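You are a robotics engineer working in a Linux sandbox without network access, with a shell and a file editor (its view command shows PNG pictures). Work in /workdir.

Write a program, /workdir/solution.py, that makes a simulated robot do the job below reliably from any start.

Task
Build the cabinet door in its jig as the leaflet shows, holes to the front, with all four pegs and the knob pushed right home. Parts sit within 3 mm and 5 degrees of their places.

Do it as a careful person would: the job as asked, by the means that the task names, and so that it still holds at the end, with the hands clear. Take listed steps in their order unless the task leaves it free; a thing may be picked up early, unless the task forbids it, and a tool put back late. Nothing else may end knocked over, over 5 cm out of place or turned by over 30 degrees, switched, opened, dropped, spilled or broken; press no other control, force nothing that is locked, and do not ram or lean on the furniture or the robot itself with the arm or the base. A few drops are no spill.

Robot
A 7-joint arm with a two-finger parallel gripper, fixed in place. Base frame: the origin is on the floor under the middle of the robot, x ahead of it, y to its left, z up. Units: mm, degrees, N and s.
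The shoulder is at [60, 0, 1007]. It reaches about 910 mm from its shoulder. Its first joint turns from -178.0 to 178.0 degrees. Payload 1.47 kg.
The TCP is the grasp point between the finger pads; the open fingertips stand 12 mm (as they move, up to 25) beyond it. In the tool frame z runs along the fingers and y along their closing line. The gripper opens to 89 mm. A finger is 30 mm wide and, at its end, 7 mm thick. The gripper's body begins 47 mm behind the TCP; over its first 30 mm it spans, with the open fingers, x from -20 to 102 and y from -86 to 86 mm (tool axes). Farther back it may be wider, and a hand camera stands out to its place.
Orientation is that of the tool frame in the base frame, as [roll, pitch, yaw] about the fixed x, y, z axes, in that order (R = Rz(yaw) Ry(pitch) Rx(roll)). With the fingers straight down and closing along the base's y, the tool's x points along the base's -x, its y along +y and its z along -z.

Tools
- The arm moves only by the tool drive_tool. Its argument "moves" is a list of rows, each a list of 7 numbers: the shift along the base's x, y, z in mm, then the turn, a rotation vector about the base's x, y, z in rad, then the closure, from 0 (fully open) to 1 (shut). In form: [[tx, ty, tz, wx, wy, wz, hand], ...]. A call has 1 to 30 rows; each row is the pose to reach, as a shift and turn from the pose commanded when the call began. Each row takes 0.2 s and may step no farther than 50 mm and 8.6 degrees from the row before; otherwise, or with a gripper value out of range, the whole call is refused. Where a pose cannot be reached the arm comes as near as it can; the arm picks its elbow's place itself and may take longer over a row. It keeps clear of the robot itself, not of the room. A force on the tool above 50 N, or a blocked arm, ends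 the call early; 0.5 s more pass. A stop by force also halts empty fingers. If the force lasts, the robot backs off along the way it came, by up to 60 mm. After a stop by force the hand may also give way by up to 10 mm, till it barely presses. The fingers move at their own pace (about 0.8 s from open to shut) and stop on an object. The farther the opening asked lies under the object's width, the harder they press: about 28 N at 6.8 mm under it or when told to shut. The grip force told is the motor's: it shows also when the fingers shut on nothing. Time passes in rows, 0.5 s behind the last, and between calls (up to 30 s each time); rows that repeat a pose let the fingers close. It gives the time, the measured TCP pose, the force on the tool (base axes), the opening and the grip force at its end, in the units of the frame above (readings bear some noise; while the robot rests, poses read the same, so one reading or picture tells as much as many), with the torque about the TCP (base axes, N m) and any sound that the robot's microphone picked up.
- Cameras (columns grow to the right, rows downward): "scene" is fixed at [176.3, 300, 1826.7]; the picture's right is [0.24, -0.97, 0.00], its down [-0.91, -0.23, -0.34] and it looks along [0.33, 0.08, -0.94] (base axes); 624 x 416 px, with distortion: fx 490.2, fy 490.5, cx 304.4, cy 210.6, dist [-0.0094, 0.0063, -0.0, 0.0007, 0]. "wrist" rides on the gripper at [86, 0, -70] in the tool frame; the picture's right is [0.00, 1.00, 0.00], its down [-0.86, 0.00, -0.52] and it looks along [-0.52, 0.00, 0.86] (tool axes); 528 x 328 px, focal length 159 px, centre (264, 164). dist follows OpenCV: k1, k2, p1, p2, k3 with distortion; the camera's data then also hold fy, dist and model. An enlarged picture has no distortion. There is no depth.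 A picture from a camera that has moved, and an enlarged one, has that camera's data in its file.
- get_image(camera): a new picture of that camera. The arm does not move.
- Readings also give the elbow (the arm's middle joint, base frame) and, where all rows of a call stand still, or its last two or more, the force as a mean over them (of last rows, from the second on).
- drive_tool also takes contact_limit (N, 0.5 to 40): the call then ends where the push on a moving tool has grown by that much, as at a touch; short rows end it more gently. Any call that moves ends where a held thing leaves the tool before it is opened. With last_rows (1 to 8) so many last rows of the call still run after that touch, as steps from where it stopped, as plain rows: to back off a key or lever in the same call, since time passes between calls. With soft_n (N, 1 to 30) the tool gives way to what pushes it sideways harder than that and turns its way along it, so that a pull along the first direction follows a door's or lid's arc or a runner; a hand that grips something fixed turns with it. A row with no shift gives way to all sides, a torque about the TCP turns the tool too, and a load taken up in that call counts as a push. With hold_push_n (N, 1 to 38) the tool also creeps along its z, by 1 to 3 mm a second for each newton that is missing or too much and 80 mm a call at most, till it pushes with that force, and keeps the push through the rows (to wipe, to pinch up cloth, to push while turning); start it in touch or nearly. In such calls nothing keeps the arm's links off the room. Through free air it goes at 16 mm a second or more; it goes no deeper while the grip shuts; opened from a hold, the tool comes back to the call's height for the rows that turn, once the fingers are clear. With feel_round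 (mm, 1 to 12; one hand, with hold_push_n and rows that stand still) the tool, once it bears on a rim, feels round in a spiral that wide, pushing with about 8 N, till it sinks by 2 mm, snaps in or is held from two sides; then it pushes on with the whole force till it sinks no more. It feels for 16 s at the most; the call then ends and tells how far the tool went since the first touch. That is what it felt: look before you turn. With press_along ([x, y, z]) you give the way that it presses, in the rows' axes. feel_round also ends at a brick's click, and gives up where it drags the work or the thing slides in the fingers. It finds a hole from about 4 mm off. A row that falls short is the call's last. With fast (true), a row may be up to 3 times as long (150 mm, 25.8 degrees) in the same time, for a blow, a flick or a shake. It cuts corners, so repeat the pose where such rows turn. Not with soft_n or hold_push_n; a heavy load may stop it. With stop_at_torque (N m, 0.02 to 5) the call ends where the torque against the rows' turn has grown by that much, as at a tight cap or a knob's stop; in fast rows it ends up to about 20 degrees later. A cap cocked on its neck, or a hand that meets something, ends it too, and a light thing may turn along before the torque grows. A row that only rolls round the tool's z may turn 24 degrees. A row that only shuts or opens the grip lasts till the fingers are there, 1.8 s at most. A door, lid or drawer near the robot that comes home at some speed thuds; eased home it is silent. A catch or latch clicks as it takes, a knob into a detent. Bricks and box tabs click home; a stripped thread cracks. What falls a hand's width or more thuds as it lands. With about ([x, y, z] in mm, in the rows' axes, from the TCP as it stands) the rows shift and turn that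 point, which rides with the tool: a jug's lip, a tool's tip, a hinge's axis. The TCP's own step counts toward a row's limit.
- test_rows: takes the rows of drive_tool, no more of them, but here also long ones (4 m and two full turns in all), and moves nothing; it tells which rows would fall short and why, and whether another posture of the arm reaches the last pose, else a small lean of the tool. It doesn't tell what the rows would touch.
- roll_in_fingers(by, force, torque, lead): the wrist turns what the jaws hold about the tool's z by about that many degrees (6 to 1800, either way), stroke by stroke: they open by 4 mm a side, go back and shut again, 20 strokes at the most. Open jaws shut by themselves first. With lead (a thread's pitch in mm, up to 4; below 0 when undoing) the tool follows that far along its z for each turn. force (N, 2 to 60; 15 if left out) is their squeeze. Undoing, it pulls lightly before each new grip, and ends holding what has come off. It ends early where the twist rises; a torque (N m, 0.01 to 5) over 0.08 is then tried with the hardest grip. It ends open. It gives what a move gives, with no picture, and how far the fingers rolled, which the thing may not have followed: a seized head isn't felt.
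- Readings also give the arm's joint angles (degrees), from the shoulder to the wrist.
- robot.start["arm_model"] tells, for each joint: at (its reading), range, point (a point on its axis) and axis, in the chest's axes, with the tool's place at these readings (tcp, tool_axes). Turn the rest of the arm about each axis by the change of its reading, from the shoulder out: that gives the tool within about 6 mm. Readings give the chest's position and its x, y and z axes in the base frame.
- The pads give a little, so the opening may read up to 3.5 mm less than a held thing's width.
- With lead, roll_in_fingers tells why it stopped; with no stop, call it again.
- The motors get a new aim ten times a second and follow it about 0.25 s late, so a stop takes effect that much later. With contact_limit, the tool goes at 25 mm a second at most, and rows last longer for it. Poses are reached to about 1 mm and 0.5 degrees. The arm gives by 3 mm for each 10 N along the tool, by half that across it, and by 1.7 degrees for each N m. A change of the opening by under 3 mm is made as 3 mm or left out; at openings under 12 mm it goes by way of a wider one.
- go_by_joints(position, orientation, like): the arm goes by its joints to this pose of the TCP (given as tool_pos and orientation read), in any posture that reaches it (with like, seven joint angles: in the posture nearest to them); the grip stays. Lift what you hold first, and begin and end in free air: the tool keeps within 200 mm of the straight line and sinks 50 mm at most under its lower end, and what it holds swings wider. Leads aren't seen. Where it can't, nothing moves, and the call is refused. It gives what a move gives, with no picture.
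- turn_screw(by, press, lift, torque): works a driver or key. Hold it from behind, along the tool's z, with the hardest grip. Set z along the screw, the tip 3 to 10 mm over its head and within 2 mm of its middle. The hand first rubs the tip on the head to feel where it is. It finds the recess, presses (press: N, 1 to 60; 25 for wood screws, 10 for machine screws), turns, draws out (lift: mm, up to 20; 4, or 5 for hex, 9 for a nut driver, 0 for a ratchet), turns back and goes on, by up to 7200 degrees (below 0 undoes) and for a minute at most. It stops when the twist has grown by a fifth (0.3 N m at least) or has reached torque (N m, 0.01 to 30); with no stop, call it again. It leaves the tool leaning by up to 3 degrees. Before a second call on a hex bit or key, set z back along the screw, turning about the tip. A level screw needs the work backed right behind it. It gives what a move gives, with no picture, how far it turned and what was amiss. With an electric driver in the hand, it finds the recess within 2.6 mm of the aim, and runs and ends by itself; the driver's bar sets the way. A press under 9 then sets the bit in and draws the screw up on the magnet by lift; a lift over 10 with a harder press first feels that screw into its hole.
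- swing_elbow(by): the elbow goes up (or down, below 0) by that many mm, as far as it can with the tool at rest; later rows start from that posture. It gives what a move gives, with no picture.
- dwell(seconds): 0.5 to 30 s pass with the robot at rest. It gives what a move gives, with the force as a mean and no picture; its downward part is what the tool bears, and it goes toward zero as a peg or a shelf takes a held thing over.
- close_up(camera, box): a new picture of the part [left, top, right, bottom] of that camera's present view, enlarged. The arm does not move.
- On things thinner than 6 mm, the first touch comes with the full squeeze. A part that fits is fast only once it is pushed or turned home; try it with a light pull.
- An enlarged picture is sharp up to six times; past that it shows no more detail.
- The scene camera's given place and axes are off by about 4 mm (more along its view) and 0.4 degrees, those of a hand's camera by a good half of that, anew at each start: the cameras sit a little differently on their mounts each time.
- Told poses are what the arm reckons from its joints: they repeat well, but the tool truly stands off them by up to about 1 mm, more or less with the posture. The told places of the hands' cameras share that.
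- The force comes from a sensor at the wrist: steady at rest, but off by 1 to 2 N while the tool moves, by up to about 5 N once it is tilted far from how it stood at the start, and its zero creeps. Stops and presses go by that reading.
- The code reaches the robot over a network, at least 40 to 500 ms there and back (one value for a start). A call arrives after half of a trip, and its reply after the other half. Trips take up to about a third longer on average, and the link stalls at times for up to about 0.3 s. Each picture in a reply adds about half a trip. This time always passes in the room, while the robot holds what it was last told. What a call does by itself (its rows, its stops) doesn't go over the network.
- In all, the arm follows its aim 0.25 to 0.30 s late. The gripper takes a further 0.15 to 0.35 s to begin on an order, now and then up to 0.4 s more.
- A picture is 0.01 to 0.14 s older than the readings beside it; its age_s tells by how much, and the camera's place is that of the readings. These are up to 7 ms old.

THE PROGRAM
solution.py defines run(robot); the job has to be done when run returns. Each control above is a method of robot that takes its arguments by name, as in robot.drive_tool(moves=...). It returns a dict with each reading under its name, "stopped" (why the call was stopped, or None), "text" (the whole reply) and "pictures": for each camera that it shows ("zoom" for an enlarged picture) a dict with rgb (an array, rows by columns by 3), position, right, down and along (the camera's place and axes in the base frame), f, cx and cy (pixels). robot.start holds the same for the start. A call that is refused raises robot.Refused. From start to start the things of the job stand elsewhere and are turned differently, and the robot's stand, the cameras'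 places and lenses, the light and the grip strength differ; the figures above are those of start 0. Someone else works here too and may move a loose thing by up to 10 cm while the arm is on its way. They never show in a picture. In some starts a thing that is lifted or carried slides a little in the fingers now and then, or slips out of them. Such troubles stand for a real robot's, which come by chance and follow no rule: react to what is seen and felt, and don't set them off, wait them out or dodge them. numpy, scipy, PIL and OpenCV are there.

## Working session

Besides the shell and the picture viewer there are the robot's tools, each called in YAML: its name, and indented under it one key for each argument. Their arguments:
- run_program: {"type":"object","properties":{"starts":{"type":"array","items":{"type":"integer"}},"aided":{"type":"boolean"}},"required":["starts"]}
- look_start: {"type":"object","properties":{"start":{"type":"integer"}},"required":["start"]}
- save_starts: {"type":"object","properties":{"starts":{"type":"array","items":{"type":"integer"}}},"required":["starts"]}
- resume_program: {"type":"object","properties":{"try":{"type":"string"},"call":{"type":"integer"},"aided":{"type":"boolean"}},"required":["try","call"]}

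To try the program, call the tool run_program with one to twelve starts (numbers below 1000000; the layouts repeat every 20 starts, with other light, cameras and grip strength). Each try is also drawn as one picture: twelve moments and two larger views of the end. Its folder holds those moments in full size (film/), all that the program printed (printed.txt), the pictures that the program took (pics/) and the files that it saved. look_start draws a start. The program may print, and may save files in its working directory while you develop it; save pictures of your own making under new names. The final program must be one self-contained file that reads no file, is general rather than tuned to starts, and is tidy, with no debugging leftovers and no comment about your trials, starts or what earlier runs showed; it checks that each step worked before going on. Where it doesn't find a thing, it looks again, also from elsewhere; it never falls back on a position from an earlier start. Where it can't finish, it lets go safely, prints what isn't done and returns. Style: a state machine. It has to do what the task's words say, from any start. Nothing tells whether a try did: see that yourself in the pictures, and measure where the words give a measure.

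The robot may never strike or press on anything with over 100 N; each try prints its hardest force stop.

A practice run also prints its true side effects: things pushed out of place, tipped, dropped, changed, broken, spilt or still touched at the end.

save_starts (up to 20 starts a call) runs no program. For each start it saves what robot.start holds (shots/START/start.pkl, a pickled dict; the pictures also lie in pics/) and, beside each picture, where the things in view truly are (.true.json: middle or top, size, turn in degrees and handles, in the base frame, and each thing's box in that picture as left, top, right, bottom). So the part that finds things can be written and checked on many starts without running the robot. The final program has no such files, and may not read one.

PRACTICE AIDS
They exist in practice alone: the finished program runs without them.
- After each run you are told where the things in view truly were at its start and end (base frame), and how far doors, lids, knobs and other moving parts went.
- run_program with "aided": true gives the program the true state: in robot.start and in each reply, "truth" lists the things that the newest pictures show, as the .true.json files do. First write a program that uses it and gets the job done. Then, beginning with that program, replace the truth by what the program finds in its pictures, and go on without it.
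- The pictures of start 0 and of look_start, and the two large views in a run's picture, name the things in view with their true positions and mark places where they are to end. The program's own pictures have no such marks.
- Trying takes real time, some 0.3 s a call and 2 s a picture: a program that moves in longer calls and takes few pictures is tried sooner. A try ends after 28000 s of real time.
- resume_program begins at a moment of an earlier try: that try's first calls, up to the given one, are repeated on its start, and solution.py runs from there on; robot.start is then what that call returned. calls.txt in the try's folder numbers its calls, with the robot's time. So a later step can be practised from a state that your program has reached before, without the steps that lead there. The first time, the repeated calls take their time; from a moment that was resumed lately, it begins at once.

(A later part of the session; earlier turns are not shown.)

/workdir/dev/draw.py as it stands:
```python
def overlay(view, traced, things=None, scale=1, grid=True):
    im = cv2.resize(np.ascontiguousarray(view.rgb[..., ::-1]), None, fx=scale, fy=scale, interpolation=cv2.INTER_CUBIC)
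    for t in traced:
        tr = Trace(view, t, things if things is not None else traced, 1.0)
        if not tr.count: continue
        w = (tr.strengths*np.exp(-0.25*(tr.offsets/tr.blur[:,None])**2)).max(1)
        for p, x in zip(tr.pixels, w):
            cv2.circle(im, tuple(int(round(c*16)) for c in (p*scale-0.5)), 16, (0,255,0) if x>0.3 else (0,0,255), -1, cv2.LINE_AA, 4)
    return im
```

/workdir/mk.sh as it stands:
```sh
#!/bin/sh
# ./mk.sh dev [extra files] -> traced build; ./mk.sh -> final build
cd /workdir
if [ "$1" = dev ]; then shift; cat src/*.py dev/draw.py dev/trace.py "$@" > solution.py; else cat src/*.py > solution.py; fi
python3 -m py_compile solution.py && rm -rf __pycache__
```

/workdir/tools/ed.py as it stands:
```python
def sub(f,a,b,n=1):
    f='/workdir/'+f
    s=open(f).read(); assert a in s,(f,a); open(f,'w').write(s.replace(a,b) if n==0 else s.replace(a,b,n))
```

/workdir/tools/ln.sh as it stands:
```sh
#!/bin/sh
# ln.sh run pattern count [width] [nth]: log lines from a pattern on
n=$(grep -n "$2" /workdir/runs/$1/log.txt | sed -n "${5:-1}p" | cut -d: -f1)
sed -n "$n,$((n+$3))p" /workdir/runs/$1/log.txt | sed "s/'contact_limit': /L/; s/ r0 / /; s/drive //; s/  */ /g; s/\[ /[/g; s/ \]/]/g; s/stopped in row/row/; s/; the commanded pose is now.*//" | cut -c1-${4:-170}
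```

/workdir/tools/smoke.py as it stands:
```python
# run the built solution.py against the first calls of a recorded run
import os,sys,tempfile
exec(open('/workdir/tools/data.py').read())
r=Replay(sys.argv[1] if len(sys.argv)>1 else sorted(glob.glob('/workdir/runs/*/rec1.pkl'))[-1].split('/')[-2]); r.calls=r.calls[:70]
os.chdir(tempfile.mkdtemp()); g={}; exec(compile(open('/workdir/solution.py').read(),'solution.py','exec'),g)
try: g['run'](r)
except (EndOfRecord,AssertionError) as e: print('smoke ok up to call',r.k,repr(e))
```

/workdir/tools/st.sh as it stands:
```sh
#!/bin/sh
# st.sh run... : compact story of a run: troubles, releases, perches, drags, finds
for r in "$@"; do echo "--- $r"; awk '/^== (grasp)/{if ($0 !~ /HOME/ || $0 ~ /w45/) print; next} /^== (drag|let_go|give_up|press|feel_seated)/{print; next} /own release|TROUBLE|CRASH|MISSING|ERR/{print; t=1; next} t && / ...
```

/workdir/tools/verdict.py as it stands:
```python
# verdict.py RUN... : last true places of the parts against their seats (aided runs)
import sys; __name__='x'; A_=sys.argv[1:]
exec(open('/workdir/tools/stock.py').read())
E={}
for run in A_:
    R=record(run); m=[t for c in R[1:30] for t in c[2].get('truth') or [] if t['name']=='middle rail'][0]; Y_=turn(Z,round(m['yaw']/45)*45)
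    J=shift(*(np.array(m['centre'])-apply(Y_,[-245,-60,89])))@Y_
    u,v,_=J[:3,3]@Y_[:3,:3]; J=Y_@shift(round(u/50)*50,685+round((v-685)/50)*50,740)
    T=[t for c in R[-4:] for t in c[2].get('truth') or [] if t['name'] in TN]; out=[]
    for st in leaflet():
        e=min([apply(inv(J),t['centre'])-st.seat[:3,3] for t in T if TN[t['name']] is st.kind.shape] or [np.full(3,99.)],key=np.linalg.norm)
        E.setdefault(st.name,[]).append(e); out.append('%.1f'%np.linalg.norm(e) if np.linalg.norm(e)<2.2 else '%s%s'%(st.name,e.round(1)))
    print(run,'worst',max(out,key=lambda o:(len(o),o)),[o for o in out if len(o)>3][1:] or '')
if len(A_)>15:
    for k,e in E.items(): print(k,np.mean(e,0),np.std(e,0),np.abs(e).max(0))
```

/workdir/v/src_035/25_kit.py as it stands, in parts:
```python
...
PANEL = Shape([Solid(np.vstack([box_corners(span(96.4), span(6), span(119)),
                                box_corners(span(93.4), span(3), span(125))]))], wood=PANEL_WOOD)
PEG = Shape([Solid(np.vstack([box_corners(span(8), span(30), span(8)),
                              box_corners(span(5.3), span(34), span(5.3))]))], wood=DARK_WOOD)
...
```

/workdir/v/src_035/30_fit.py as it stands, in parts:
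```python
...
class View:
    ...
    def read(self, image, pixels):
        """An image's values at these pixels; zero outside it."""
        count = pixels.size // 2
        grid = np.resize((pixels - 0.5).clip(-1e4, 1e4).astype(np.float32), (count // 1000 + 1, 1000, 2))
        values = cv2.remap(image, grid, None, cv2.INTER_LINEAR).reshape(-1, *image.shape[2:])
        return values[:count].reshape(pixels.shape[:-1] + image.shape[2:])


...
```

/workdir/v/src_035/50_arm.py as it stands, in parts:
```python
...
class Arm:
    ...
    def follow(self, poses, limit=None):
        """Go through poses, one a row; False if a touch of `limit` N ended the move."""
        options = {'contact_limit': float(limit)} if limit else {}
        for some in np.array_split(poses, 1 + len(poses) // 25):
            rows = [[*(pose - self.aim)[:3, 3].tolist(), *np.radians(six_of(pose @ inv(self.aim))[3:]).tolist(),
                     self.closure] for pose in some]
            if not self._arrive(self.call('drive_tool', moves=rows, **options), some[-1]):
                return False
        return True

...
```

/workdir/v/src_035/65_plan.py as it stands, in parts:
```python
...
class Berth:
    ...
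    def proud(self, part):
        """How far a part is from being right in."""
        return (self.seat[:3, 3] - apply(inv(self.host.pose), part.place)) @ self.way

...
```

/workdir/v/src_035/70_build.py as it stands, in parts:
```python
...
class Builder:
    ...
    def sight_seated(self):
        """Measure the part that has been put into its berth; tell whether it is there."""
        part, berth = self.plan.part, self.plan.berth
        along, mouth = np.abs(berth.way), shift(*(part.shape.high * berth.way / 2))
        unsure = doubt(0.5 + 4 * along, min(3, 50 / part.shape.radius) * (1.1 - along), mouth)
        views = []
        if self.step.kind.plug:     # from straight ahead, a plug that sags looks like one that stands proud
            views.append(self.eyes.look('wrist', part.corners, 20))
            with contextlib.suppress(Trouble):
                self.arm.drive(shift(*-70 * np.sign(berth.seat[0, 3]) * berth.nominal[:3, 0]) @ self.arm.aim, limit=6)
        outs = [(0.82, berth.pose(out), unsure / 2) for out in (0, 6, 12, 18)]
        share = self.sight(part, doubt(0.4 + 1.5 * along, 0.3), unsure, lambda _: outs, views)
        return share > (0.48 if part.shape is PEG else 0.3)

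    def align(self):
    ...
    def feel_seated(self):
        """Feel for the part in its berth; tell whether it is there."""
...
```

```bash
cd /workdir; python3 - <<'E'
exec(open('tools/ed.py').read())
sub('src/70_build.py',"""        return share > (0.48 if part.shape is PEG else 0.3)
""","""        if part.shape is PANEL and 4 <= berth.proud(part) < 12:     # the edges of its bevelled top look alike
            return self.feel_seated()
        return share > (0.48 if part.shape is PEG else 0.3)
""")
E
grep -n -B12 -A3 "TROUBLE" runs/036_start294/log.txt | sed "s/'contact_limit': /L/; s/ r0 / /; s/drive //; s/  */ /g; s/\[ /[/g; s/ \]/]/g" | cut -c1-170; sh tools/st.sh 036_start297; grep "^==" runs/036_start297/log.txt | awk '{for(i=1;i<=NF;i++) if($i=="cpu"){c=$(i+1)}; if(c-p>15) print prev, "->", c-p; p=c; prev=$0}'
```

```text
676- #376 t608 n11 [334.5 -32.5 -196.3] r50 -> [387.4 -90.4 113.5] F [0 0 1] gap 23.9 
677- #377 t608 n2 [0.1 -0.3 -25.2] -> [387.8 -92.1 86.6] F [1 0 0] gap 23.9 
678- M047 confirm True 65/ 60 KNOB at [412.7 -130.5 10.4] d [-0.9 4. -1.1] [2. -0.6 1.3] ERR [-2.7 0.5 -0.6]
679- #379 t610 n2 [0. -0. 25.] -> [387.9 -92.4 111.5] F [0 0 0] gap 23.9 
680- #380 t614 n14 [20.1 -24.9 -21.7] r95 -> [408.2 -117. 90.7] F [0 0 0] gap 23.9 
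681- #381 t617 n14 [8.5 -0.8 21.8] r95 -> [416.3 -117.9 111.4] F [0 0 0] gap 23.9 
682- #382 t618 n2 [0. 0. -24.9] -> [416.4 -117.7 87.3] F [0 0 0] gap 23.9 
683- M048 confirm True 57/ 55 KNOB at [413.6 -130.7 11.5] d [1. -0.2 1.1] [0.7 1.3 0.4] err [-1.7 0.3 0.5]
684-== grasp knob cpu 89 grip w28 c25 gap 44 [0.01 0.15 -0.99] HOME
685- #384 t620 n1 [0. 0. 0.] -> [416.2 -117.7 87.4] F [0 0 0] gap 44.1 
686- #385 t621 n1 [2.7 -1.1 1.1] r2 -> [418.9 -119.4 88.3] F [0 0 1] gap 44.1 
687- #386 t624 n3 [0.9 8.8 -59.4] {L8.0} -> [419.3 -112.9 46.7] F [0 -1 1] gap 44.1 stopped in row 3: touch 
688:!! TROUBLE the fingers met something
689-== recover knob cpu 89 
690- #387 t626 n2 [-0.7 -7.3 49.5] {L25.0} -> [418.8 -120.1 95.6] F [0 0 0] gap 44.1 
691-== let_go knob cpu 89 
--- 036_start297
== grasp right rail cpu 40 grip w45 c15 gap 61 [-0. 0.31 -0.95] HOME
!! TROUBLE the part has left the fingers
 found KNOB_STILE 0.73 [2. -53. 22. 0. 0. -0.] err [0.9 -0.2 0.]
 found KNOB 0.37 [409. -160. 11. 2. 106. -27.] err [0.7 0.1 -0.3]
== drag knob stile cpu 112 
 TRUE knob stile [1.8 -52.1 23.] y0 t88
 M029 confirm True 5/ 35 66/ 62 60/ 48 0/ 80 63/ 61 KNOB_STILE at [-17.2 -75.1 9.7] d [-19.1 18.1 -12.7] [89.6 1.3 1.4] ERR [-19. -0.4 0.7]
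== drag knob stile cpu 139 
 TRUE knob stile [1.1 -74. 9.] y2 t180
== grasp knob stile cpu 158 grip w45 c45 gap 61 [0. -0. -1.] perch
== grasp knob cpu 173 grip w28 c15 gap 44 [0.27 -0.05 -0.96] perch
== look_around hinge stile cpu 2  -> 32
== approach left panel cpu 44  -> 21
== look_around knob stile cpu 88  -> 18
== approach knob stile cpu 112  -> 27
== approach knob stile cpu 139  -> 19
```

```bash
cd /workdir; grep "TRUE wooden knob" runs/036_start294/log.txt | head -5; sh tools/ln.sh 036_start294 "TROUBLE" 40 150 | grep -E "found|kept|confirm|== grasp"; sh tools/ln.sh 036_start297 "== drag" 42 150 | grep -v "^ #.*n[0-9]* \[.*gap 0.0 $"
```

```text
      TRUE wooden knob [788.  -9. 751.] y-180 t73
      TRUE wooden knob [ 413.7 -133.4   11. ] y-135 t73
      TRUE wooden knob [ 415.3 -131.    11. ] y-135 t73
      TRUE wooden knob [ 413.2 -131.7   11. ] y-159 t73
      TRUE wooden knob [ 413.9 -132.4   46. ] y-159 t73
 found KNOB 0.35 [414. -135. 12. -155. 19. 38.] ERR [-1.6 -3.6 0.7]
 M050 confirm True 63/ 65 KNOB at [413.4 -131.1 11.2] d [-0.3 3.5 -0.5] [2.5 -0.7 1.7] err [-1.9 -0.1 0.2]
 M051 confirm True 60/ 59 KNOB at [413.1 -130.5 11.1] d [-0.3 0.6 -0.1] [0.4 0.6 0.3] err [-2.2 0.4 0.1]
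== grasp knob cpu 100 grip w28 c30 gap 44 [0.03 0.15 -0.99] HOME
== drag knob stile cpu 112 
 #230 t567 n16 [0. 0. -30.] {L4.0} -> [2.7 -52.3 73.6] F [0 0 0] gap 0.0 row 8: touch 
 TRUE knob stile [1.8 -52.1 23.] y0 t88
 TRUE knob stile [1.8 -74.7 9.] y2 t180
== approach knob stile cpu 112 
 M029 confirm True 5/ 35 66/ 62 60/ 48 0/ 80 63/ 61 KNOB_STILE at [-17.2 -75.1 9.7] d [-19.1 18.1 -12.7] [89.6 1.3 1.4] ERR [-19. -0.4 0.7]
 M030 confirm True 36/ 36 0/ 95/ 92 0/ 92 0/ KNOB_STILE at [1.9 -74.8 9.6] d [19. 0.3 -0.1] [0.3 -0. -0.1] err [0. -0.1 0.6]
== drag knob stile cpu 139 
 #242 t618 n16 [0. 0. -30.] {L4.0} -> [1.6 -74.4 43.3] F [0 0 0] gap 0.0 row 8: touch 
 TRUE knob stile [1.1 -74. 9.] y2 t180
 TRUE knob stile [2.6 -93.8 10.] y-3 t180
 TRUE knob stile [3.3 -94.5 9.] y-3 t180
== approach knob stile cpu 139 
 M031 confirm True 8/ 78 KNOB_STILE at [3.5 -94.5 9.7] d [1.6 5.3 0.1] [-0.3 -0.1 -4.3] err [0.2 0. 0.7]
== grasp knob stile cpu 158 grip w45 c45 gap 61 [0. -0. -1.] perch
 #251 t659 n1 [0. 0. 0.] -> [44. -99.4 88.9] F [0 0 -1] gap 60.7 
 #252 t660 n1 [1.4 2.7 0.2] r4 -> [45.5 -96.9 88.9] F [0 0 -1] gap 60.7 
 #253 t664 n3 [0.1 -0. -60.] {L8.0} -> [45.6 -96. 28.8] F [0 0 -1] gap 60.7 
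 #254 t666 n1 [0. 0. 0.] -> [45.6 -96.5 28.9] F [0 0 0] gap 44.9 
 TRUE knob stile [3.3 -94.5 10.] y-3 t180
 #255 t668 n2 [0. 0. 35.] {L38.0} -> [45. -96.4 63.9] F [0 0 -2] gap 44.9 
 TRUE knob stile [2.6 -93.8 45.] y-3 t180
== carry knob stile cpu 158 
 #256 t672 n9 [-0. 0. 220.] -> [45.6 -96.8 284.] F [0 0 -2] gap 44.9 
 TRUE knob stile [3.3 -94.5 265.] y-3 t180
```

View /workdir/runs/036_start294/m048.jpg

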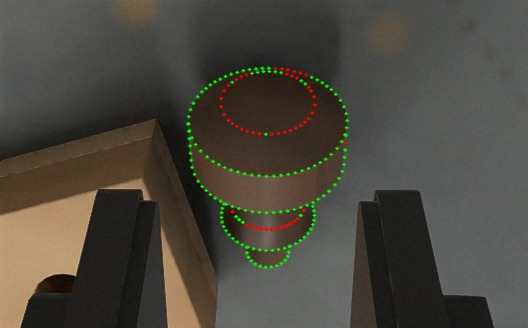

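```bash
cd /workdir; ./mk.sh dev; OMP_NUM_THREADS=1 python3 tools/smoke.py 028_start148 | tail -1; ./mk.sh dev
```

```text
smoke ok up to call 70 EndOfRecord()
```

run_program:
  starts: [298,299,300,301,302,303,304,305,310]
  aided: true

```text
start 298: the program ran to its end; ended at 682 s after 408 calls; force stops 0; side effects: none; picture: runs/037_start298/film.png
truly, at the start (base frame, mm): hinge stile middle [369.0, 409.0, 762.0], turned -54.0 degrees; knob stile middle [342.0, 302.0, 762.0], turned -50.0 degrees; end rail middle [177.0, 523.0, 829.0], turned -45.0 degrees; middle rail middle [233.0, 580.0, 829.0], turned -45.0 degrees; end rail middle [290.0, 636.0, 829.0], turned 135.0 degrees; door panel middle [601.0, 233.0, 808.0], turned -45.0 degrees; door panel middle [650.0, 283.0, 808.0], turned -45.0 degrees; square peg middle [491.0, 209.0, 766.0], turned -45.0 degrees; square peg middle [524.0, 177.0, 766.0], turned -41.0 degrees; square peg middle [557.0, 139.0, 766.0], turned -48.0 degrees; square peg middle [576.0, 124.0, 766.0], turned -45.0 degrees; wooden knob middle [671.0, 35.0, 751.0], turned -91.0 degrees
truly, at the end (base frame, mm): hinge stile middle [449.0, 449.0, 802.0], turned -45.0 degrees; knob stile middle [449.0, 449.0, 957.0], turned -45.0 degrees; end rail middle [359.0, 539.0, 880.0], turned -45.0 degrees; middle rail middle [449.0, 449.0, 880.0], turned -45.0 degrees; end rail middle [539.0, 359.0, 880.0], turned 135.0 degrees; door panel middle [404.0, 494.0, 879.0], turned -45.0 degrees; door panel middle [494.0, 403.0, 879.0], turned -45.0 degrees; square peg middle [531.0, 351.0, 810.0], turned -45.0 degrees; square peg middle [351.0, 532.0, 810.0], turned 135.0 degrees; square peg middle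 [351.0, 531.0, 950.0], turned -44.0 degrees; square peg middle [532.0, 351.0, 950.0], turned -45.0 degrees; wooden knob middle [485.0, 387.0, 961.0], turned 135.0 degrees
The door is built.

start 299: the program ran to its end; ended at 632 s after 406 calls; force stops 0; side effects: none; picture: runs/037_start299/film.png
truly, at the start (base frame, mm): hinge stile middle [398.0, 295.0, 762.0], turned -41.0 degrees; knob stile middle [308.0, 257.0, 762.0], turned -49.0 degrees; end rail middle [177.0, 453.0, 829.0], turned -45.0 degrees; middle rail middle [233.0, 509.0, 829.0], turned -45.0 degrees; end rail middle [290.0, 566.0, 829.0], turned 135.0 degrees; door panel middle [601.0, 163.0, 808.0], turned -45.0 degrees; door panel middle [650.0, 212.0, 808.0], turned -45.0 degrees; square peg middle [496.0, 138.0, 766.0], turned -46.0 degrees; square peg middle [515.0, 113.0, 766.0], turned -49.0 degrees; square peg middle [550.0, 83.0, 766.0], turned -49.0 degrees; square peg middle [576.0, 53.0, 766.0], turned -45.0 degrees; wooden knob middle [671.0, -24.0, 751.0], turned 121.0 degrees
truly, at the end (base frame, mm): hinge stile middle [449.0, 378.0, 802.0], turned -45.0 degrees; knob stile middle [449.0, 378.0, 957.0], turned -45.0 degrees; end rail middle [358.0, 468.0, 880.0], turned -45.0 degrees; middle rail middle [449.0, 378.0, 880.0], turned -45.0 degrees; end rail middle [539.0, 288.0, 880.0], turned 135.0 degrees; door panel middle [403.0, 423.0, 879.0], turned -45.0 degrees; door panel middle [493.0, 333.0, 879.0], turned -45.0 degrees; square peg middle [532.0, 281.0, 950.0], turned -45.0 degrees; square peg middle [351.0, 461.0, 950.0], turned -45.0 degrees; square peg middle [351.0, 461.0, 810.0], turned 135.0 degrees; square peg middle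 [531.0, 280.0, 810.0], turned -45.0 degrees; wooden knob middle [486.0, 316.0, 961.0], turned 145.0 degrees
The door is built.

start 300: the program ran to its end; ended at 802 s after 468 calls; force stops 0; side effects: none; picture: runs/037_start300/film.png
truly, at the start (base frame, mm): hinge stile middle [404.0, 416.0, 762.0], turned -43.0 degrees; knob stile middle [344.0, 390.0, 762.0], turned -48.0 degrees; end rail middle [212.0, 559.0, 829.0], turned -45.0 degrees; middle rail middle [269.0, 615.0, 829.0], turned -45.0 degrees; end rail middle [325.0, 672.0, 829.0], turned 135.0 degrees; door panel middle [636.0, 269.0, 808.0], turned -45.0 degrees; door panel middle [686.0, 318.0, 808.0], turned -45.0 degrees; square peg middle [527.0, 244.0, 766.0], turned -45.0 degrees; square peg middle [550.0, 215.0, 766.0], turned -43.0 degrees; square peg middle [583.0, 187.0, 766.0], turned -45.0 degrees; square peg middle [607.0, 159.0, 766.0], turned -42.0 degrees; wooden knob middle [649.0, 122.0, 772.0], turned -45.0 degrees
truly, at the end (base frame, mm): hinge stile middle [484.0, 484.0, 802.0], turned -45.0 degrees; knob stile middle [483.0, 485.0, 957.0], turned -45.0 degrees; end rail middle [393.0, 575.0, 880.0], turned -45.0 degrees; middle rail middle [484.0, 485.0, 880.0], turned -45.0 degrees; end rail middle [574.0, 395.0, 880.0], turned 135.0 degrees; door panel middle [437.0, 531.0, 879.0], turned 135.0 degrees; door panel middle [528.0, 440.0, 879.0], turned -45.0 degrees; square peg middle [385.0, 568.0, 950.0], turned -45.0 degrees; square peg middle [386.0, 567.0, 810.0], turned -45.0 degrees; square peg middle [566.0, 388.0, 950.0], turned 135.0 degrees; square peg middle [566.0, 387.0, 810.0], turned -45.0 degrees; wooden knob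 middle [520.0, 423.0, 961.0], turned 135.0 degrees
carry: the part has left the fingers
The door is built.

start 301: the program ran to its end; ended at 660 s after 438 calls; force stops 0; side effects: none; picture: runs/037_start301/film.png
truly, at the start (base frame, mm): hinge stile middle [439.0, 244.0, 762.0], turned -46.0 degrees; knob stile middle [407.0, 179.0, 762.0], turned -46.0 degrees; end rail middle [247.0, 382.0, 829.0], turned -45.0 degrees; middle rail middle [304.0, 438.0, 829.0], turned -45.0 degrees; end rail middle [361.0, 495.0, 829.0], turned 135.0 degrees; door panel middle [672.0, 92.0, 808.0], turned -45.0 degrees; door panel middle [721.0, 142.0, 808.0], turned -45.0 degrees; square peg middle [561.0, 69.0, 766.0], turned -40.0 degrees; square peg middle [590.0, 39.0, 766.0], turned -45.0 degrees; square peg middle [619.0, 11.0, 766.0], turned -45.0 degrees; square peg middle [647.0, -18.0, 766.0], turned -45.0 degrees; wooden knob middle [739.0, -82.0, 760.0], turned -42.0 degrees
truly, at the end (base frame, mm): hinge stile middle [520.0, 307.0, 802.0], turned -45.0 degrees; knob stile middle [519.0, 307.0, 957.0], turned -45.0 degrees; end rail middle [429.0, 397.0, 880.0], turned -45.0 degrees; middle rail middle [519.0, 307.0, 880.0], turned -45.0 degrees; end rail middle [610.0, 217.0, 880.0], turned 135.0 degrees; door panel middle [474.0, 352.0, 879.0], turned -45.0 degrees; door panel middle [565.0, 262.0, 879.0], turned -45.0 degrees; square peg middle [603.0, 209.0, 810.0], turned -45.0 degrees; square peg middle [422.0, 390.0, 810.0], turned 135.0 degrees; square peg middle [421.0, 390.0, 950.0], turned -45.0 degrees; square peg middle [602.0, 210.0, 950.0], turned -45.0 degrees; wooden knob middle [556.0, 245.0, 961.0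], turned -45.0 degrees
The door is built.

start 302: the program ran to its end; ended at 709 s after 466 calls; force stops 0; side effects: none; picture: runs/037_start302/film.png
truly, at the start (base frame, mm): hinge stile middle [379.0, 268.0, 762.0], turned -47.0 degrees; knob stile middle [296.0, 252.0, 762.0], turned -46.0 degrees; end rail middle [141.0, 417.0, 829.0], turned -45.0 degrees; middle rail middle [198.0, 474.0, 829.0], turned -45.0 degrees; end rail middle [254.0, 530.0, 829.0], turned 135.0 degrees; door panel middle [566.0, 127.0, 808.0], turned -45.0 degrees; door panel middle [615.0, 177.0, 808.0], turned -45.0 degrees; square peg middle [462.0, 100.0, 766.0], turned -52.0 degrees; square peg middle [489.0, 69.0, 766.0], turned -40.0 degrees; square peg middle [517.0, 37.0, 766.0], turned -40.0 degrees; square peg middle [541.0, 23.0, 766.0], turned -47.0 degrees; wooden knob middle [614.0, -63.0, 760.0], turned -64.0 degrees
truly, at the end (base frame, mm): hinge stile middle [413.0, 343.0, 802.0], turned -45.0 degrees; knob stile middle [413.0, 343.0, 957.0], turned -45.0 degrees; end rail middle [323.0, 433.0, 880.0], turned -45.0 degrees; middle rail middle [413.0, 343.0, 880.0], turned -45.0 degrees; end rail middle [504.0, 253.0, 880.0], turned 135.0 degrees; door panel middle [368.0, 388.0, 879.0], turned -45.0 degrees; door panel middle [458.0, 298.0, 879.0], turned -45.0 degrees; square peg middle [496.0, 245.0, 950.0], turned -45.0 degrees; square peg middle [315.0, 426.0, 950.0], turned -44.0 degrees; square peg middle [496.0, 245.0, 810.0], turned -45.0 degrees; square peg middle [315.0, 426.0, 810.0], turned 135.0 degrees; wooden knob middle [450.0, 281.0, 961.0], turned -45.0 degrees
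The door is built.

start 303: the program ran to its end; ended at 667 s after 408 calls; force stops 0; side effects: none; picture: runs/037_start303/film.png
truly, at the start (base frame, mm): hinge stile middle [433.0, 281.0, 762.0], turned -42.0 degrees; knob stile middle [371.0, 244.0, 762.0], turned -45.0 degrees; end rail middle [212.0, 417.0, 829.0], turned -45.0 degrees; middle rail middle [269.0, 474.0, 829.0], turned -45.0 degrees; end rail middle [325.0, 530.0, 829.0], turned 135.0 degrees; door panel middle [636.0, 127.0, 808.0], turned -45.0 degrees; door panel middle [686.0, 177.0, 808.0], turned -45.0 degrees; square peg middle [526.0, 104.0, 766.0], turned -39.0 degrees; square peg middle [566.0, 61.0, 766.0], turned -46.0 degrees; square peg middle [583.0, 46.0, 766.0], turned -45.0 degrees; square peg middle [612.0, 18.0, 766.0], turned -45.0 degrees; wooden knob middle [649.0, -20.0, 772.0], turned -45.0 degrees
truly, at the end (base frame, mm): hinge stile middle [484.0, 343.0, 802.0], turned -45.0 degrees; knob stile middle [485.0, 343.0, 957.0], turned -45.0 degrees; end rail middle [394.0, 433.0, 880.0], turned -45.0 degrees; middle rail middle [484.0, 343.0, 880.0], turned -45.0 degrees; end rail middle [574.0, 253.0, 880.0], turned 135.0 degrees; door panel middle [439.0, 388.0, 879.0], turned -45.0 degrees; door panel middle [529.0, 297.0, 879.0], turned -45.0 degrees; square peg middle [567.0, 245.0, 810.0], turned -45.0 degrees; square peg middle [387.0, 426.0, 950.0], turned -44.0 degrees; square peg middle [567.0, 245.0, 950.0], turned -45.0 degrees; square peg middle [386.0, 425.0, 810.0], turned 135.0 degrees; wooden knob middle [521.0, 281.0, 961.0], turned 135.0 degrees
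The door is built.

start 304: the program ran to its end; ended at 884 s after 577 calls; force stops 0; side effects: none; picture: runs/037_start304/film.png
truly, at the start (base frame, mm): hinge stile middle [505.0, 274.0, 762.0], turned -40.0 degrees; knob stile middle [440.0, 229.0, 762.0], turned -44.0 degrees; end rail middle [283.0, 417.0, 829.0], turned -45.0 degrees; middle rail middle [339.0, 474.0, 829.0], turned -45.0 degrees; end rail middle [396.0, 530.0, 829.0], turned 135.0 degrees; door panel middle [707.0, 127.0, 808.0], turned -45.0 degrees; door panel middle [757.0, 177.0, 808.0], turned -45.0 degrees; square peg middle [604.0, 103.0, 766.0], turned -47.0 degrees; square peg middle [634.0, 72.0, 766.0], turned -46.0 degrees; square peg middle [659.0, 43.0, 766.0], turned -48.0 degrees; square peg middle [681.0, 12.0, 766.0], turned -44.0 degrees; wooden knob middle [720.0, -20.0, 772.0], turned -45.0 degrees
truly, at the end (base frame, mm): hinge stile middle [555.0, 342.0, 802.0], turned -45.0 degrees; knob stile middle [555.0, 343.0, 957.0], turned -45.0 degrees; end rail middle [465.0, 433.0, 880.0], turned -45.0 degrees; middle rail middle [555.0, 343.0, 880.0], turned -45.0 degrees; end rail middle [645.0, 252.0, 880.0], turned 135.0 degrees; door panel middle [509.0, 388.0, 879.0], turned -45.0 degrees; door panel middle [599.0, 298.0, 879.0], turned -45.0 degrees; square peg middle [457.0, 425.0, 950.0], turned -44.0 degrees; square peg middle [638.0, 245.0, 950.0], turned 46.0 degrees; square peg middle [638.0, 245.0, 810.0], turned -45.0 degrees; square peg middle [457.0, 425.0, 810.0], turned -45.0 degrees; wooden knob middle [592.0, 281.0, 961.0], turned -45.0 degrees
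carry: the part has left the fingers
grasp: the part has left the fingers
fit: the upper right peg is not seen in the fingers
carry: the part has left the fingers
The door is built.

start 305: the program ran to its end; ended at 771 s after 468 calls; force stops 0; side effects: none; picture: runs/037_start305/film.png
truly, at the start (base frame, mm): hinge stile middle [355.0, 280.0, 762.0], turned -51.0 degrees; knob stile middle [304.0, 226.0, 762.0], turned -44.0 degrees; end rail middle [141.0, 417.0, 829.0], turned -45.0 degrees; middle rail middle [198.0, 474.0, 829.0], turned -45.0 degrees; end rail middle [254.0, 530.0, 829.0], turned 135.0 degrees; door panel middle [566.0, 127.0, 808.0], turned -45.0 degrees; door panel middle [615.0, 177.0, 808.0], turned -45.0 degrees; square peg middle [456.0, 103.0, 766.0], turned -45.0 degrees; square peg middle [489.0, 69.0, 766.0], turned -47.0 degrees; square peg middle [510.0, 46.0, 766.0], turned -46.0 degrees; square peg middle [549.0, 14.0, 766.0], turned -43.0 degrees; wooden knob middle [612.0, -81.0, 751.0], turned 140.0 degrees
truly, at the end (base frame, mm): hinge stile middle [413.0, 343.0, 802.0], turned -45.0 degrees; knob stile middle [413.0, 344.0, 957.0], turned -45.0 degrees; end rail middle [323.0, 434.0, 880.0], turned -45.0 degrees; middle rail middle [413.0, 344.0, 880.0], turned -45.0 degrees; end rail middle [503.0, 253.0, 880.0], turned 135.0 degrees; door panel middle [367.0, 389.0, 879.0], turned -45.0 degrees; door panel middle [457.0, 298.0, 879.0], turned -45.0 degrees; square peg middle [315.0, 426.0, 950.0], turned -45.0 degrees; square peg middle [496.0, 245.0, 810.0], turned -45.0 degrees; square peg middle [315.0, 426.0, 810.0], turned -45.0 degrees; square peg middle [495.0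, 246.0, 950.0], turned -132.0 degrees; wooden knob middle [449.0, 281.0, 961.0], turned -45.0 degrees
carry: the part has left the fingers
The door is built.

start 310: the program ran to its end; ended at 799 s after 487 calls; force stops 0; side effects: none; picture: runs/037_start310/film.png
truly, at the start (base frame, mm): hinge stile middle [519.0, 43.0, 762.0], turned -90.0 degrees; knob stile middle [422.0, 65.0, 762.0], turned -92.0 degrees; end rail middle [445.0, 295.0, 829.0], turned -90.0 degrees; middle rail middle [525.0, 295.0, 829.0], turned -90.0 degrees; end rail middle [605.0, 295.0, 829.0], turned 90.0 degrees; door panel middle [540.0, -210.0, 808.0], turned -90.0 degrees; door panel middle [610.0, -210.0, 808.0], turned -90.0 degrees; square peg middle [444.0, -139.0, 766.0], turned -90.0 degrees; square peg middle [447.0, -175.0, 766.0], turned -94.0 degrees; square peg middle [444.0, -211.0, 766.0], turned -99.0 degrees; square peg middle [441.0, -281.0, 766.0], turned -91.0 degrees; wooden knob middle [439.0, -394.0, 751.0], turned 8.0 degrees
truly, at the end (base frame, mm): hinge stile middle [585.0, 50.0, 802.0], turned -90.0 degrees; knob stile middle [585.0, 49.0, 957.0], turned -90.0 degrees; end rail middle [585.0, 177.0, 880.0], turned -90.0 degrees; middle rail middle [585.0, 50.0, 880.0], turned -90.0 degrees; end rail middle [585.0, -78.0, 880.0], turned 90.0 degrees; door panel middle [584.0, -14.0, 879.0], turned 90.0 degrees; door panel middle [585.0, 114.0, 879.0], turned -90.0 degrees; square peg middle [574.0, -78.0, 810.0], turned -90.0 degrees; square peg middle [574.0, 177.0, 810.0], turned 90.0 degrees; square peg middle [574.0, 177.0, 950.0], turned -90.0 degrees; square peg middle [574.0, -79.0, 950.0], turned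 -90.0 degrees; wooden knob middle [567.0, -21.0, 961.0], turned -90.0 degrees
carry: the part has left the fingers
carry: the part has left the fingers
The door is built.
```

```bash
cd /workdir; sh tools/st.sh 037_start304; OMP_NUM_THREADS=1 python3 tools/verdict.py $(ls runs | grep -E '^0(28|33|36|37)' | grep -v start290) 2>&1 | sed 's/_start/_/; s/ worst//' | tr '\n' ';' | sed 's/  */ /g' | fold -w 4000
```

```text
--- 037_start304
!! TROUBLE the part has left the fingers
 found PEG 0.55 [-144. -113. 4. 1. 0. 171.] err [0. 0.3 -0.4]
 TRUE square peg [205.5 -135.5 26.] y-2 t90
== grasp upper right peg cpu 73 grip w8 c24 gap 24 [0. 0. -1.] perch
!! TROUBLE the part has left the fingers
 found PEG 0.56 [-143. -113. 4. 2. 0. 177.] err [-0.1 -0.3 -0.3]
== grasp upper right peg cpu 86 grip w8 c24 gap 24 [-0. 0. -1.] perch
 TRUE square peg [-142.4 -113.6 4.] y67 t90
 M050 sight 0.30 PEG at [192.6 -139.4 28.2] d [-1.5 1.6 -3.8] [-1.1 0. -0.1] ERR [-3. 1.8 2.2] host [-0.3 -0.6 -0.1 -0.2 0. 0.] proud 2.9
!! TROUBLE the upper right peg is not seen in the fingers
== let_go upper right peg cpu 88 
 found KNOB 0.38 [374. -140. 33. -91. -1. -1.] err [0.6 0.5 0.5]
 found PEG 0.51 [196. -140. 26. 0. 1. -177.] err [0.7 1. -0.4]
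 TRUE square peg [195.6 -141.2 26.] y-177 t90
!! TROUBLE the part has left the fingers
 found KNOB 0.38 [217. -112. 13. 23. -2. 176.] err [0.3 -0.4 -0.6]
 TRUE wooden knob [215.4 -111.5 14.] y-177 t87
028_140 1.7 ;028_141 1.2 ;028_144 1.2 ;028_145 1.4 ;028_146 1.5 ;028_147 2.1 ;028_148 1.8 ;028_150 2.1 ;028_151 1.2 ;033_240 1.7 ;033_241 1.9 ;033_242 1.9 ;033_249 1.5 ;033_252 1.5 ;033_253 1.5 ;033_254 1.6 ;033_256 1.7 ;033_257 2.0 ;036_289 1.5 ;036_291 1.7 ;036_292 1.1 ;036_293 1.8 ;036_294 1.6 ;036_295 1.7 ;036_296 1.5 ;036_297 1.5 ;037_298 1.3 ;037_299 1.4 ;037_300 left panel[-2.7 -0.5 -0.5] ;037_301 1.3 ;037_302 1.1 ;037_303 1.4 ;037_304 1.3 ;037_305 1.9 ;037_310 1.6 ;hinge stile [-0.18 -0.43 -0.5 ] [0.36 0.3 0. ] [1.01 1.13 0.5 ];left rail [-0.32 -0.33 0. ] [0.57 0.26 0. ] [1.49 0.93 0. ];middle rail [-0.29 -0.25 0. ] [0.53 0.39 0. ] [1.41 0.93 0. ];right rail [-0.21 -0.17 0. ] [0.56 0.31 0. ] [1.43 0.73 0. ];left panel [-0.43 -0.46 -0.5 ] [0.99 0.32 0. ] [2.72 1.13 0.5 ];right panel [-0.5 -0.55 -0.5 ] [0.73 0.32 0. ] [1.62 1.13 0.5 ];knob stile [-0.39 -0.27 -0.47] [0.59 0.34 0.17] [1.41 0.93 0.5 ];lower left peg [-0.34 0.38 0. ] [0.47 0.25 0. ] [1.19 0.88 0. ];lower right peg [-0.01 0.48 0. ] [0.56 0.36 0. ] [1.23 1.08 0. ];upper left peg [-0.43 0.48 0. ] [0.72 0.41 0. ] [1.9 1.38 0. ];upper right peg [-0.23 0.92 0. ] [0.74 0.32 0. ] [1.63 1.38 0. ];knob [-0.45 -0.27 -1. ] [0.63 0.34 0. ] [1.41 0.91 1. ];
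```

```bash
cd /workdir; sh tools/ln.sh 037_start304 "== grasp upper right peg" 8 170 2;  sh tools/ln.sh 037_start304 "== grasp upper right peg" 34 170 3 | grep -v TRUE
```

```text
== grasp upper right peg cpu 86 grip w8 c24 gap 24 [-0. 0. -1.] perch
 #433 t658 n1 [-1.1 -3.5 -0.5] r1 -> [-141.6 -113.7 85.8] F [-1 0 0] gap 24.0 
 #434 t661 n3 [-0.2 0.2 -60.] {L8.0} -> [-142.7 -113.8 25.5] F [-1 0 0] gap 24.0 
 #435 t662 n7 [0. 0. -6.] {L4.0} -> [-142.5 -113.7 25.2] F [-1 0 0] gap 24.0 row 3: touch 
 #436 t663 n1 [0. 0. 0.6] -> [-142.5 -113.7 25.2] F [0 0 0] gap 24.0 
 #437 t664 n1 [0. 0. 0.] -> [-142.6 -114. 26.4] F [0 0 0] gap 8.0 
 TRUE square peg [-142.4 -113.6 4.] y67 t90
 #438 t666 n2 [-0. -0. 35.] {L38.0} -> [-142.3 -113.8 60.9] F [0 0 0] gap 8.0 
 TRUE square peg [-142.4 -113.6 39.] y76 t90
== grasp upper right peg cpu 97 grip w8 c9 gap 24 [-0.03 0.42 -0.91] HOME
 #472 t722 n1 [0.2 -0.1 0.3] -> [199. -191.1 97.1] F [0 0 0] gap 24.0 
 #473 t726 n3 [-1.6 25.4 -54.3] {L8.0} -> [196.7 -165.8 42.3] F [-1 0 0] gap 24.0 
 #474 t727 n7 [-0. 0. -6.] {L4.0} -> [197.4 -165.8 42.1] F [-1 0 1] gap 24.0 row 6: touch 
 #475 t728 n1 [0. -0. 0.6] -> [197.7 -165.3 42.3] F [0 0 0] gap 24.0 
 #476 t729 n1 [0. 0. 0.] -> [197.5 -165.1 42.4] F [-1 0 0] gap 8.0 
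 #477 t731 n2 [-0. 0. 35.] {L38.0} -> [197.2 -164.9 77.4] F [0 1 0] gap 8.0 
== carry upper right peg cpu 97 
 #478 t732 n1 [-0. 0. 25.] -> [196.9 -165.6 102.7] F [0 0 0] gap 8.0 
 #479 t733 n2 [-0.1 44.6 -6.] -> [197.7 -120.7 96.5] F [0 0 0] gap 8.0 
 #480 t735 n4 [-70. 12. 130.5] r3 -> [126.8 -109.3 226.9] F [0 1 0] gap 8.0 
 M053 sight 0.67 PEG at [127.2 -84. 210.8] d [0.5 0.3 1.] [0.1 0. -0.1] err [0.1 1.2 -0.2] host [0.5 -0.1 0.1 0. -0. 0.] proud 72.4
== fit upper right peg cpu 97 
 #483 t738 n2 [0.2 49.8 -0.8] {L6.0} -> [126.9 -59.1 225.9] F [-1 0 0] gap 8.0 
 M054 sight 0.75 PEG at [127.2 -33.9 209.6] d [-0.2 -0.2 -0.3] [0. 0. 0.] err [0.7 1. -0.4] host [0.6 -0.4 -0.1 -0.2 0. -0.] proud 22.5
 #486 t739 n1 [0.5 0.4 0.3] {L6.0} -> [128.1 -58.9 226.4] F [-1 0 0] gap 8.0 
 #487 t741 n2 [0. 25. -0.1] {L6.0} -> [128.4 -34.5 227.2] F [-1 -2 2] gap 8.0 
 #488 t742 n1 [0. 3. 0.9] -> [128.1 -31.5 227.2] F [0 -2 1] gap 8.0 
 #489 t743 n1 [0.6 3. 0.5] -> [128.4 -27.6 227.2] F [0 -1 0] gap 8.0 
 #490 t743 n1 [0.2 3. 0.1] -> [128.5 -25.5 227.8] F [-1 -3 0] gap 8.0 
```

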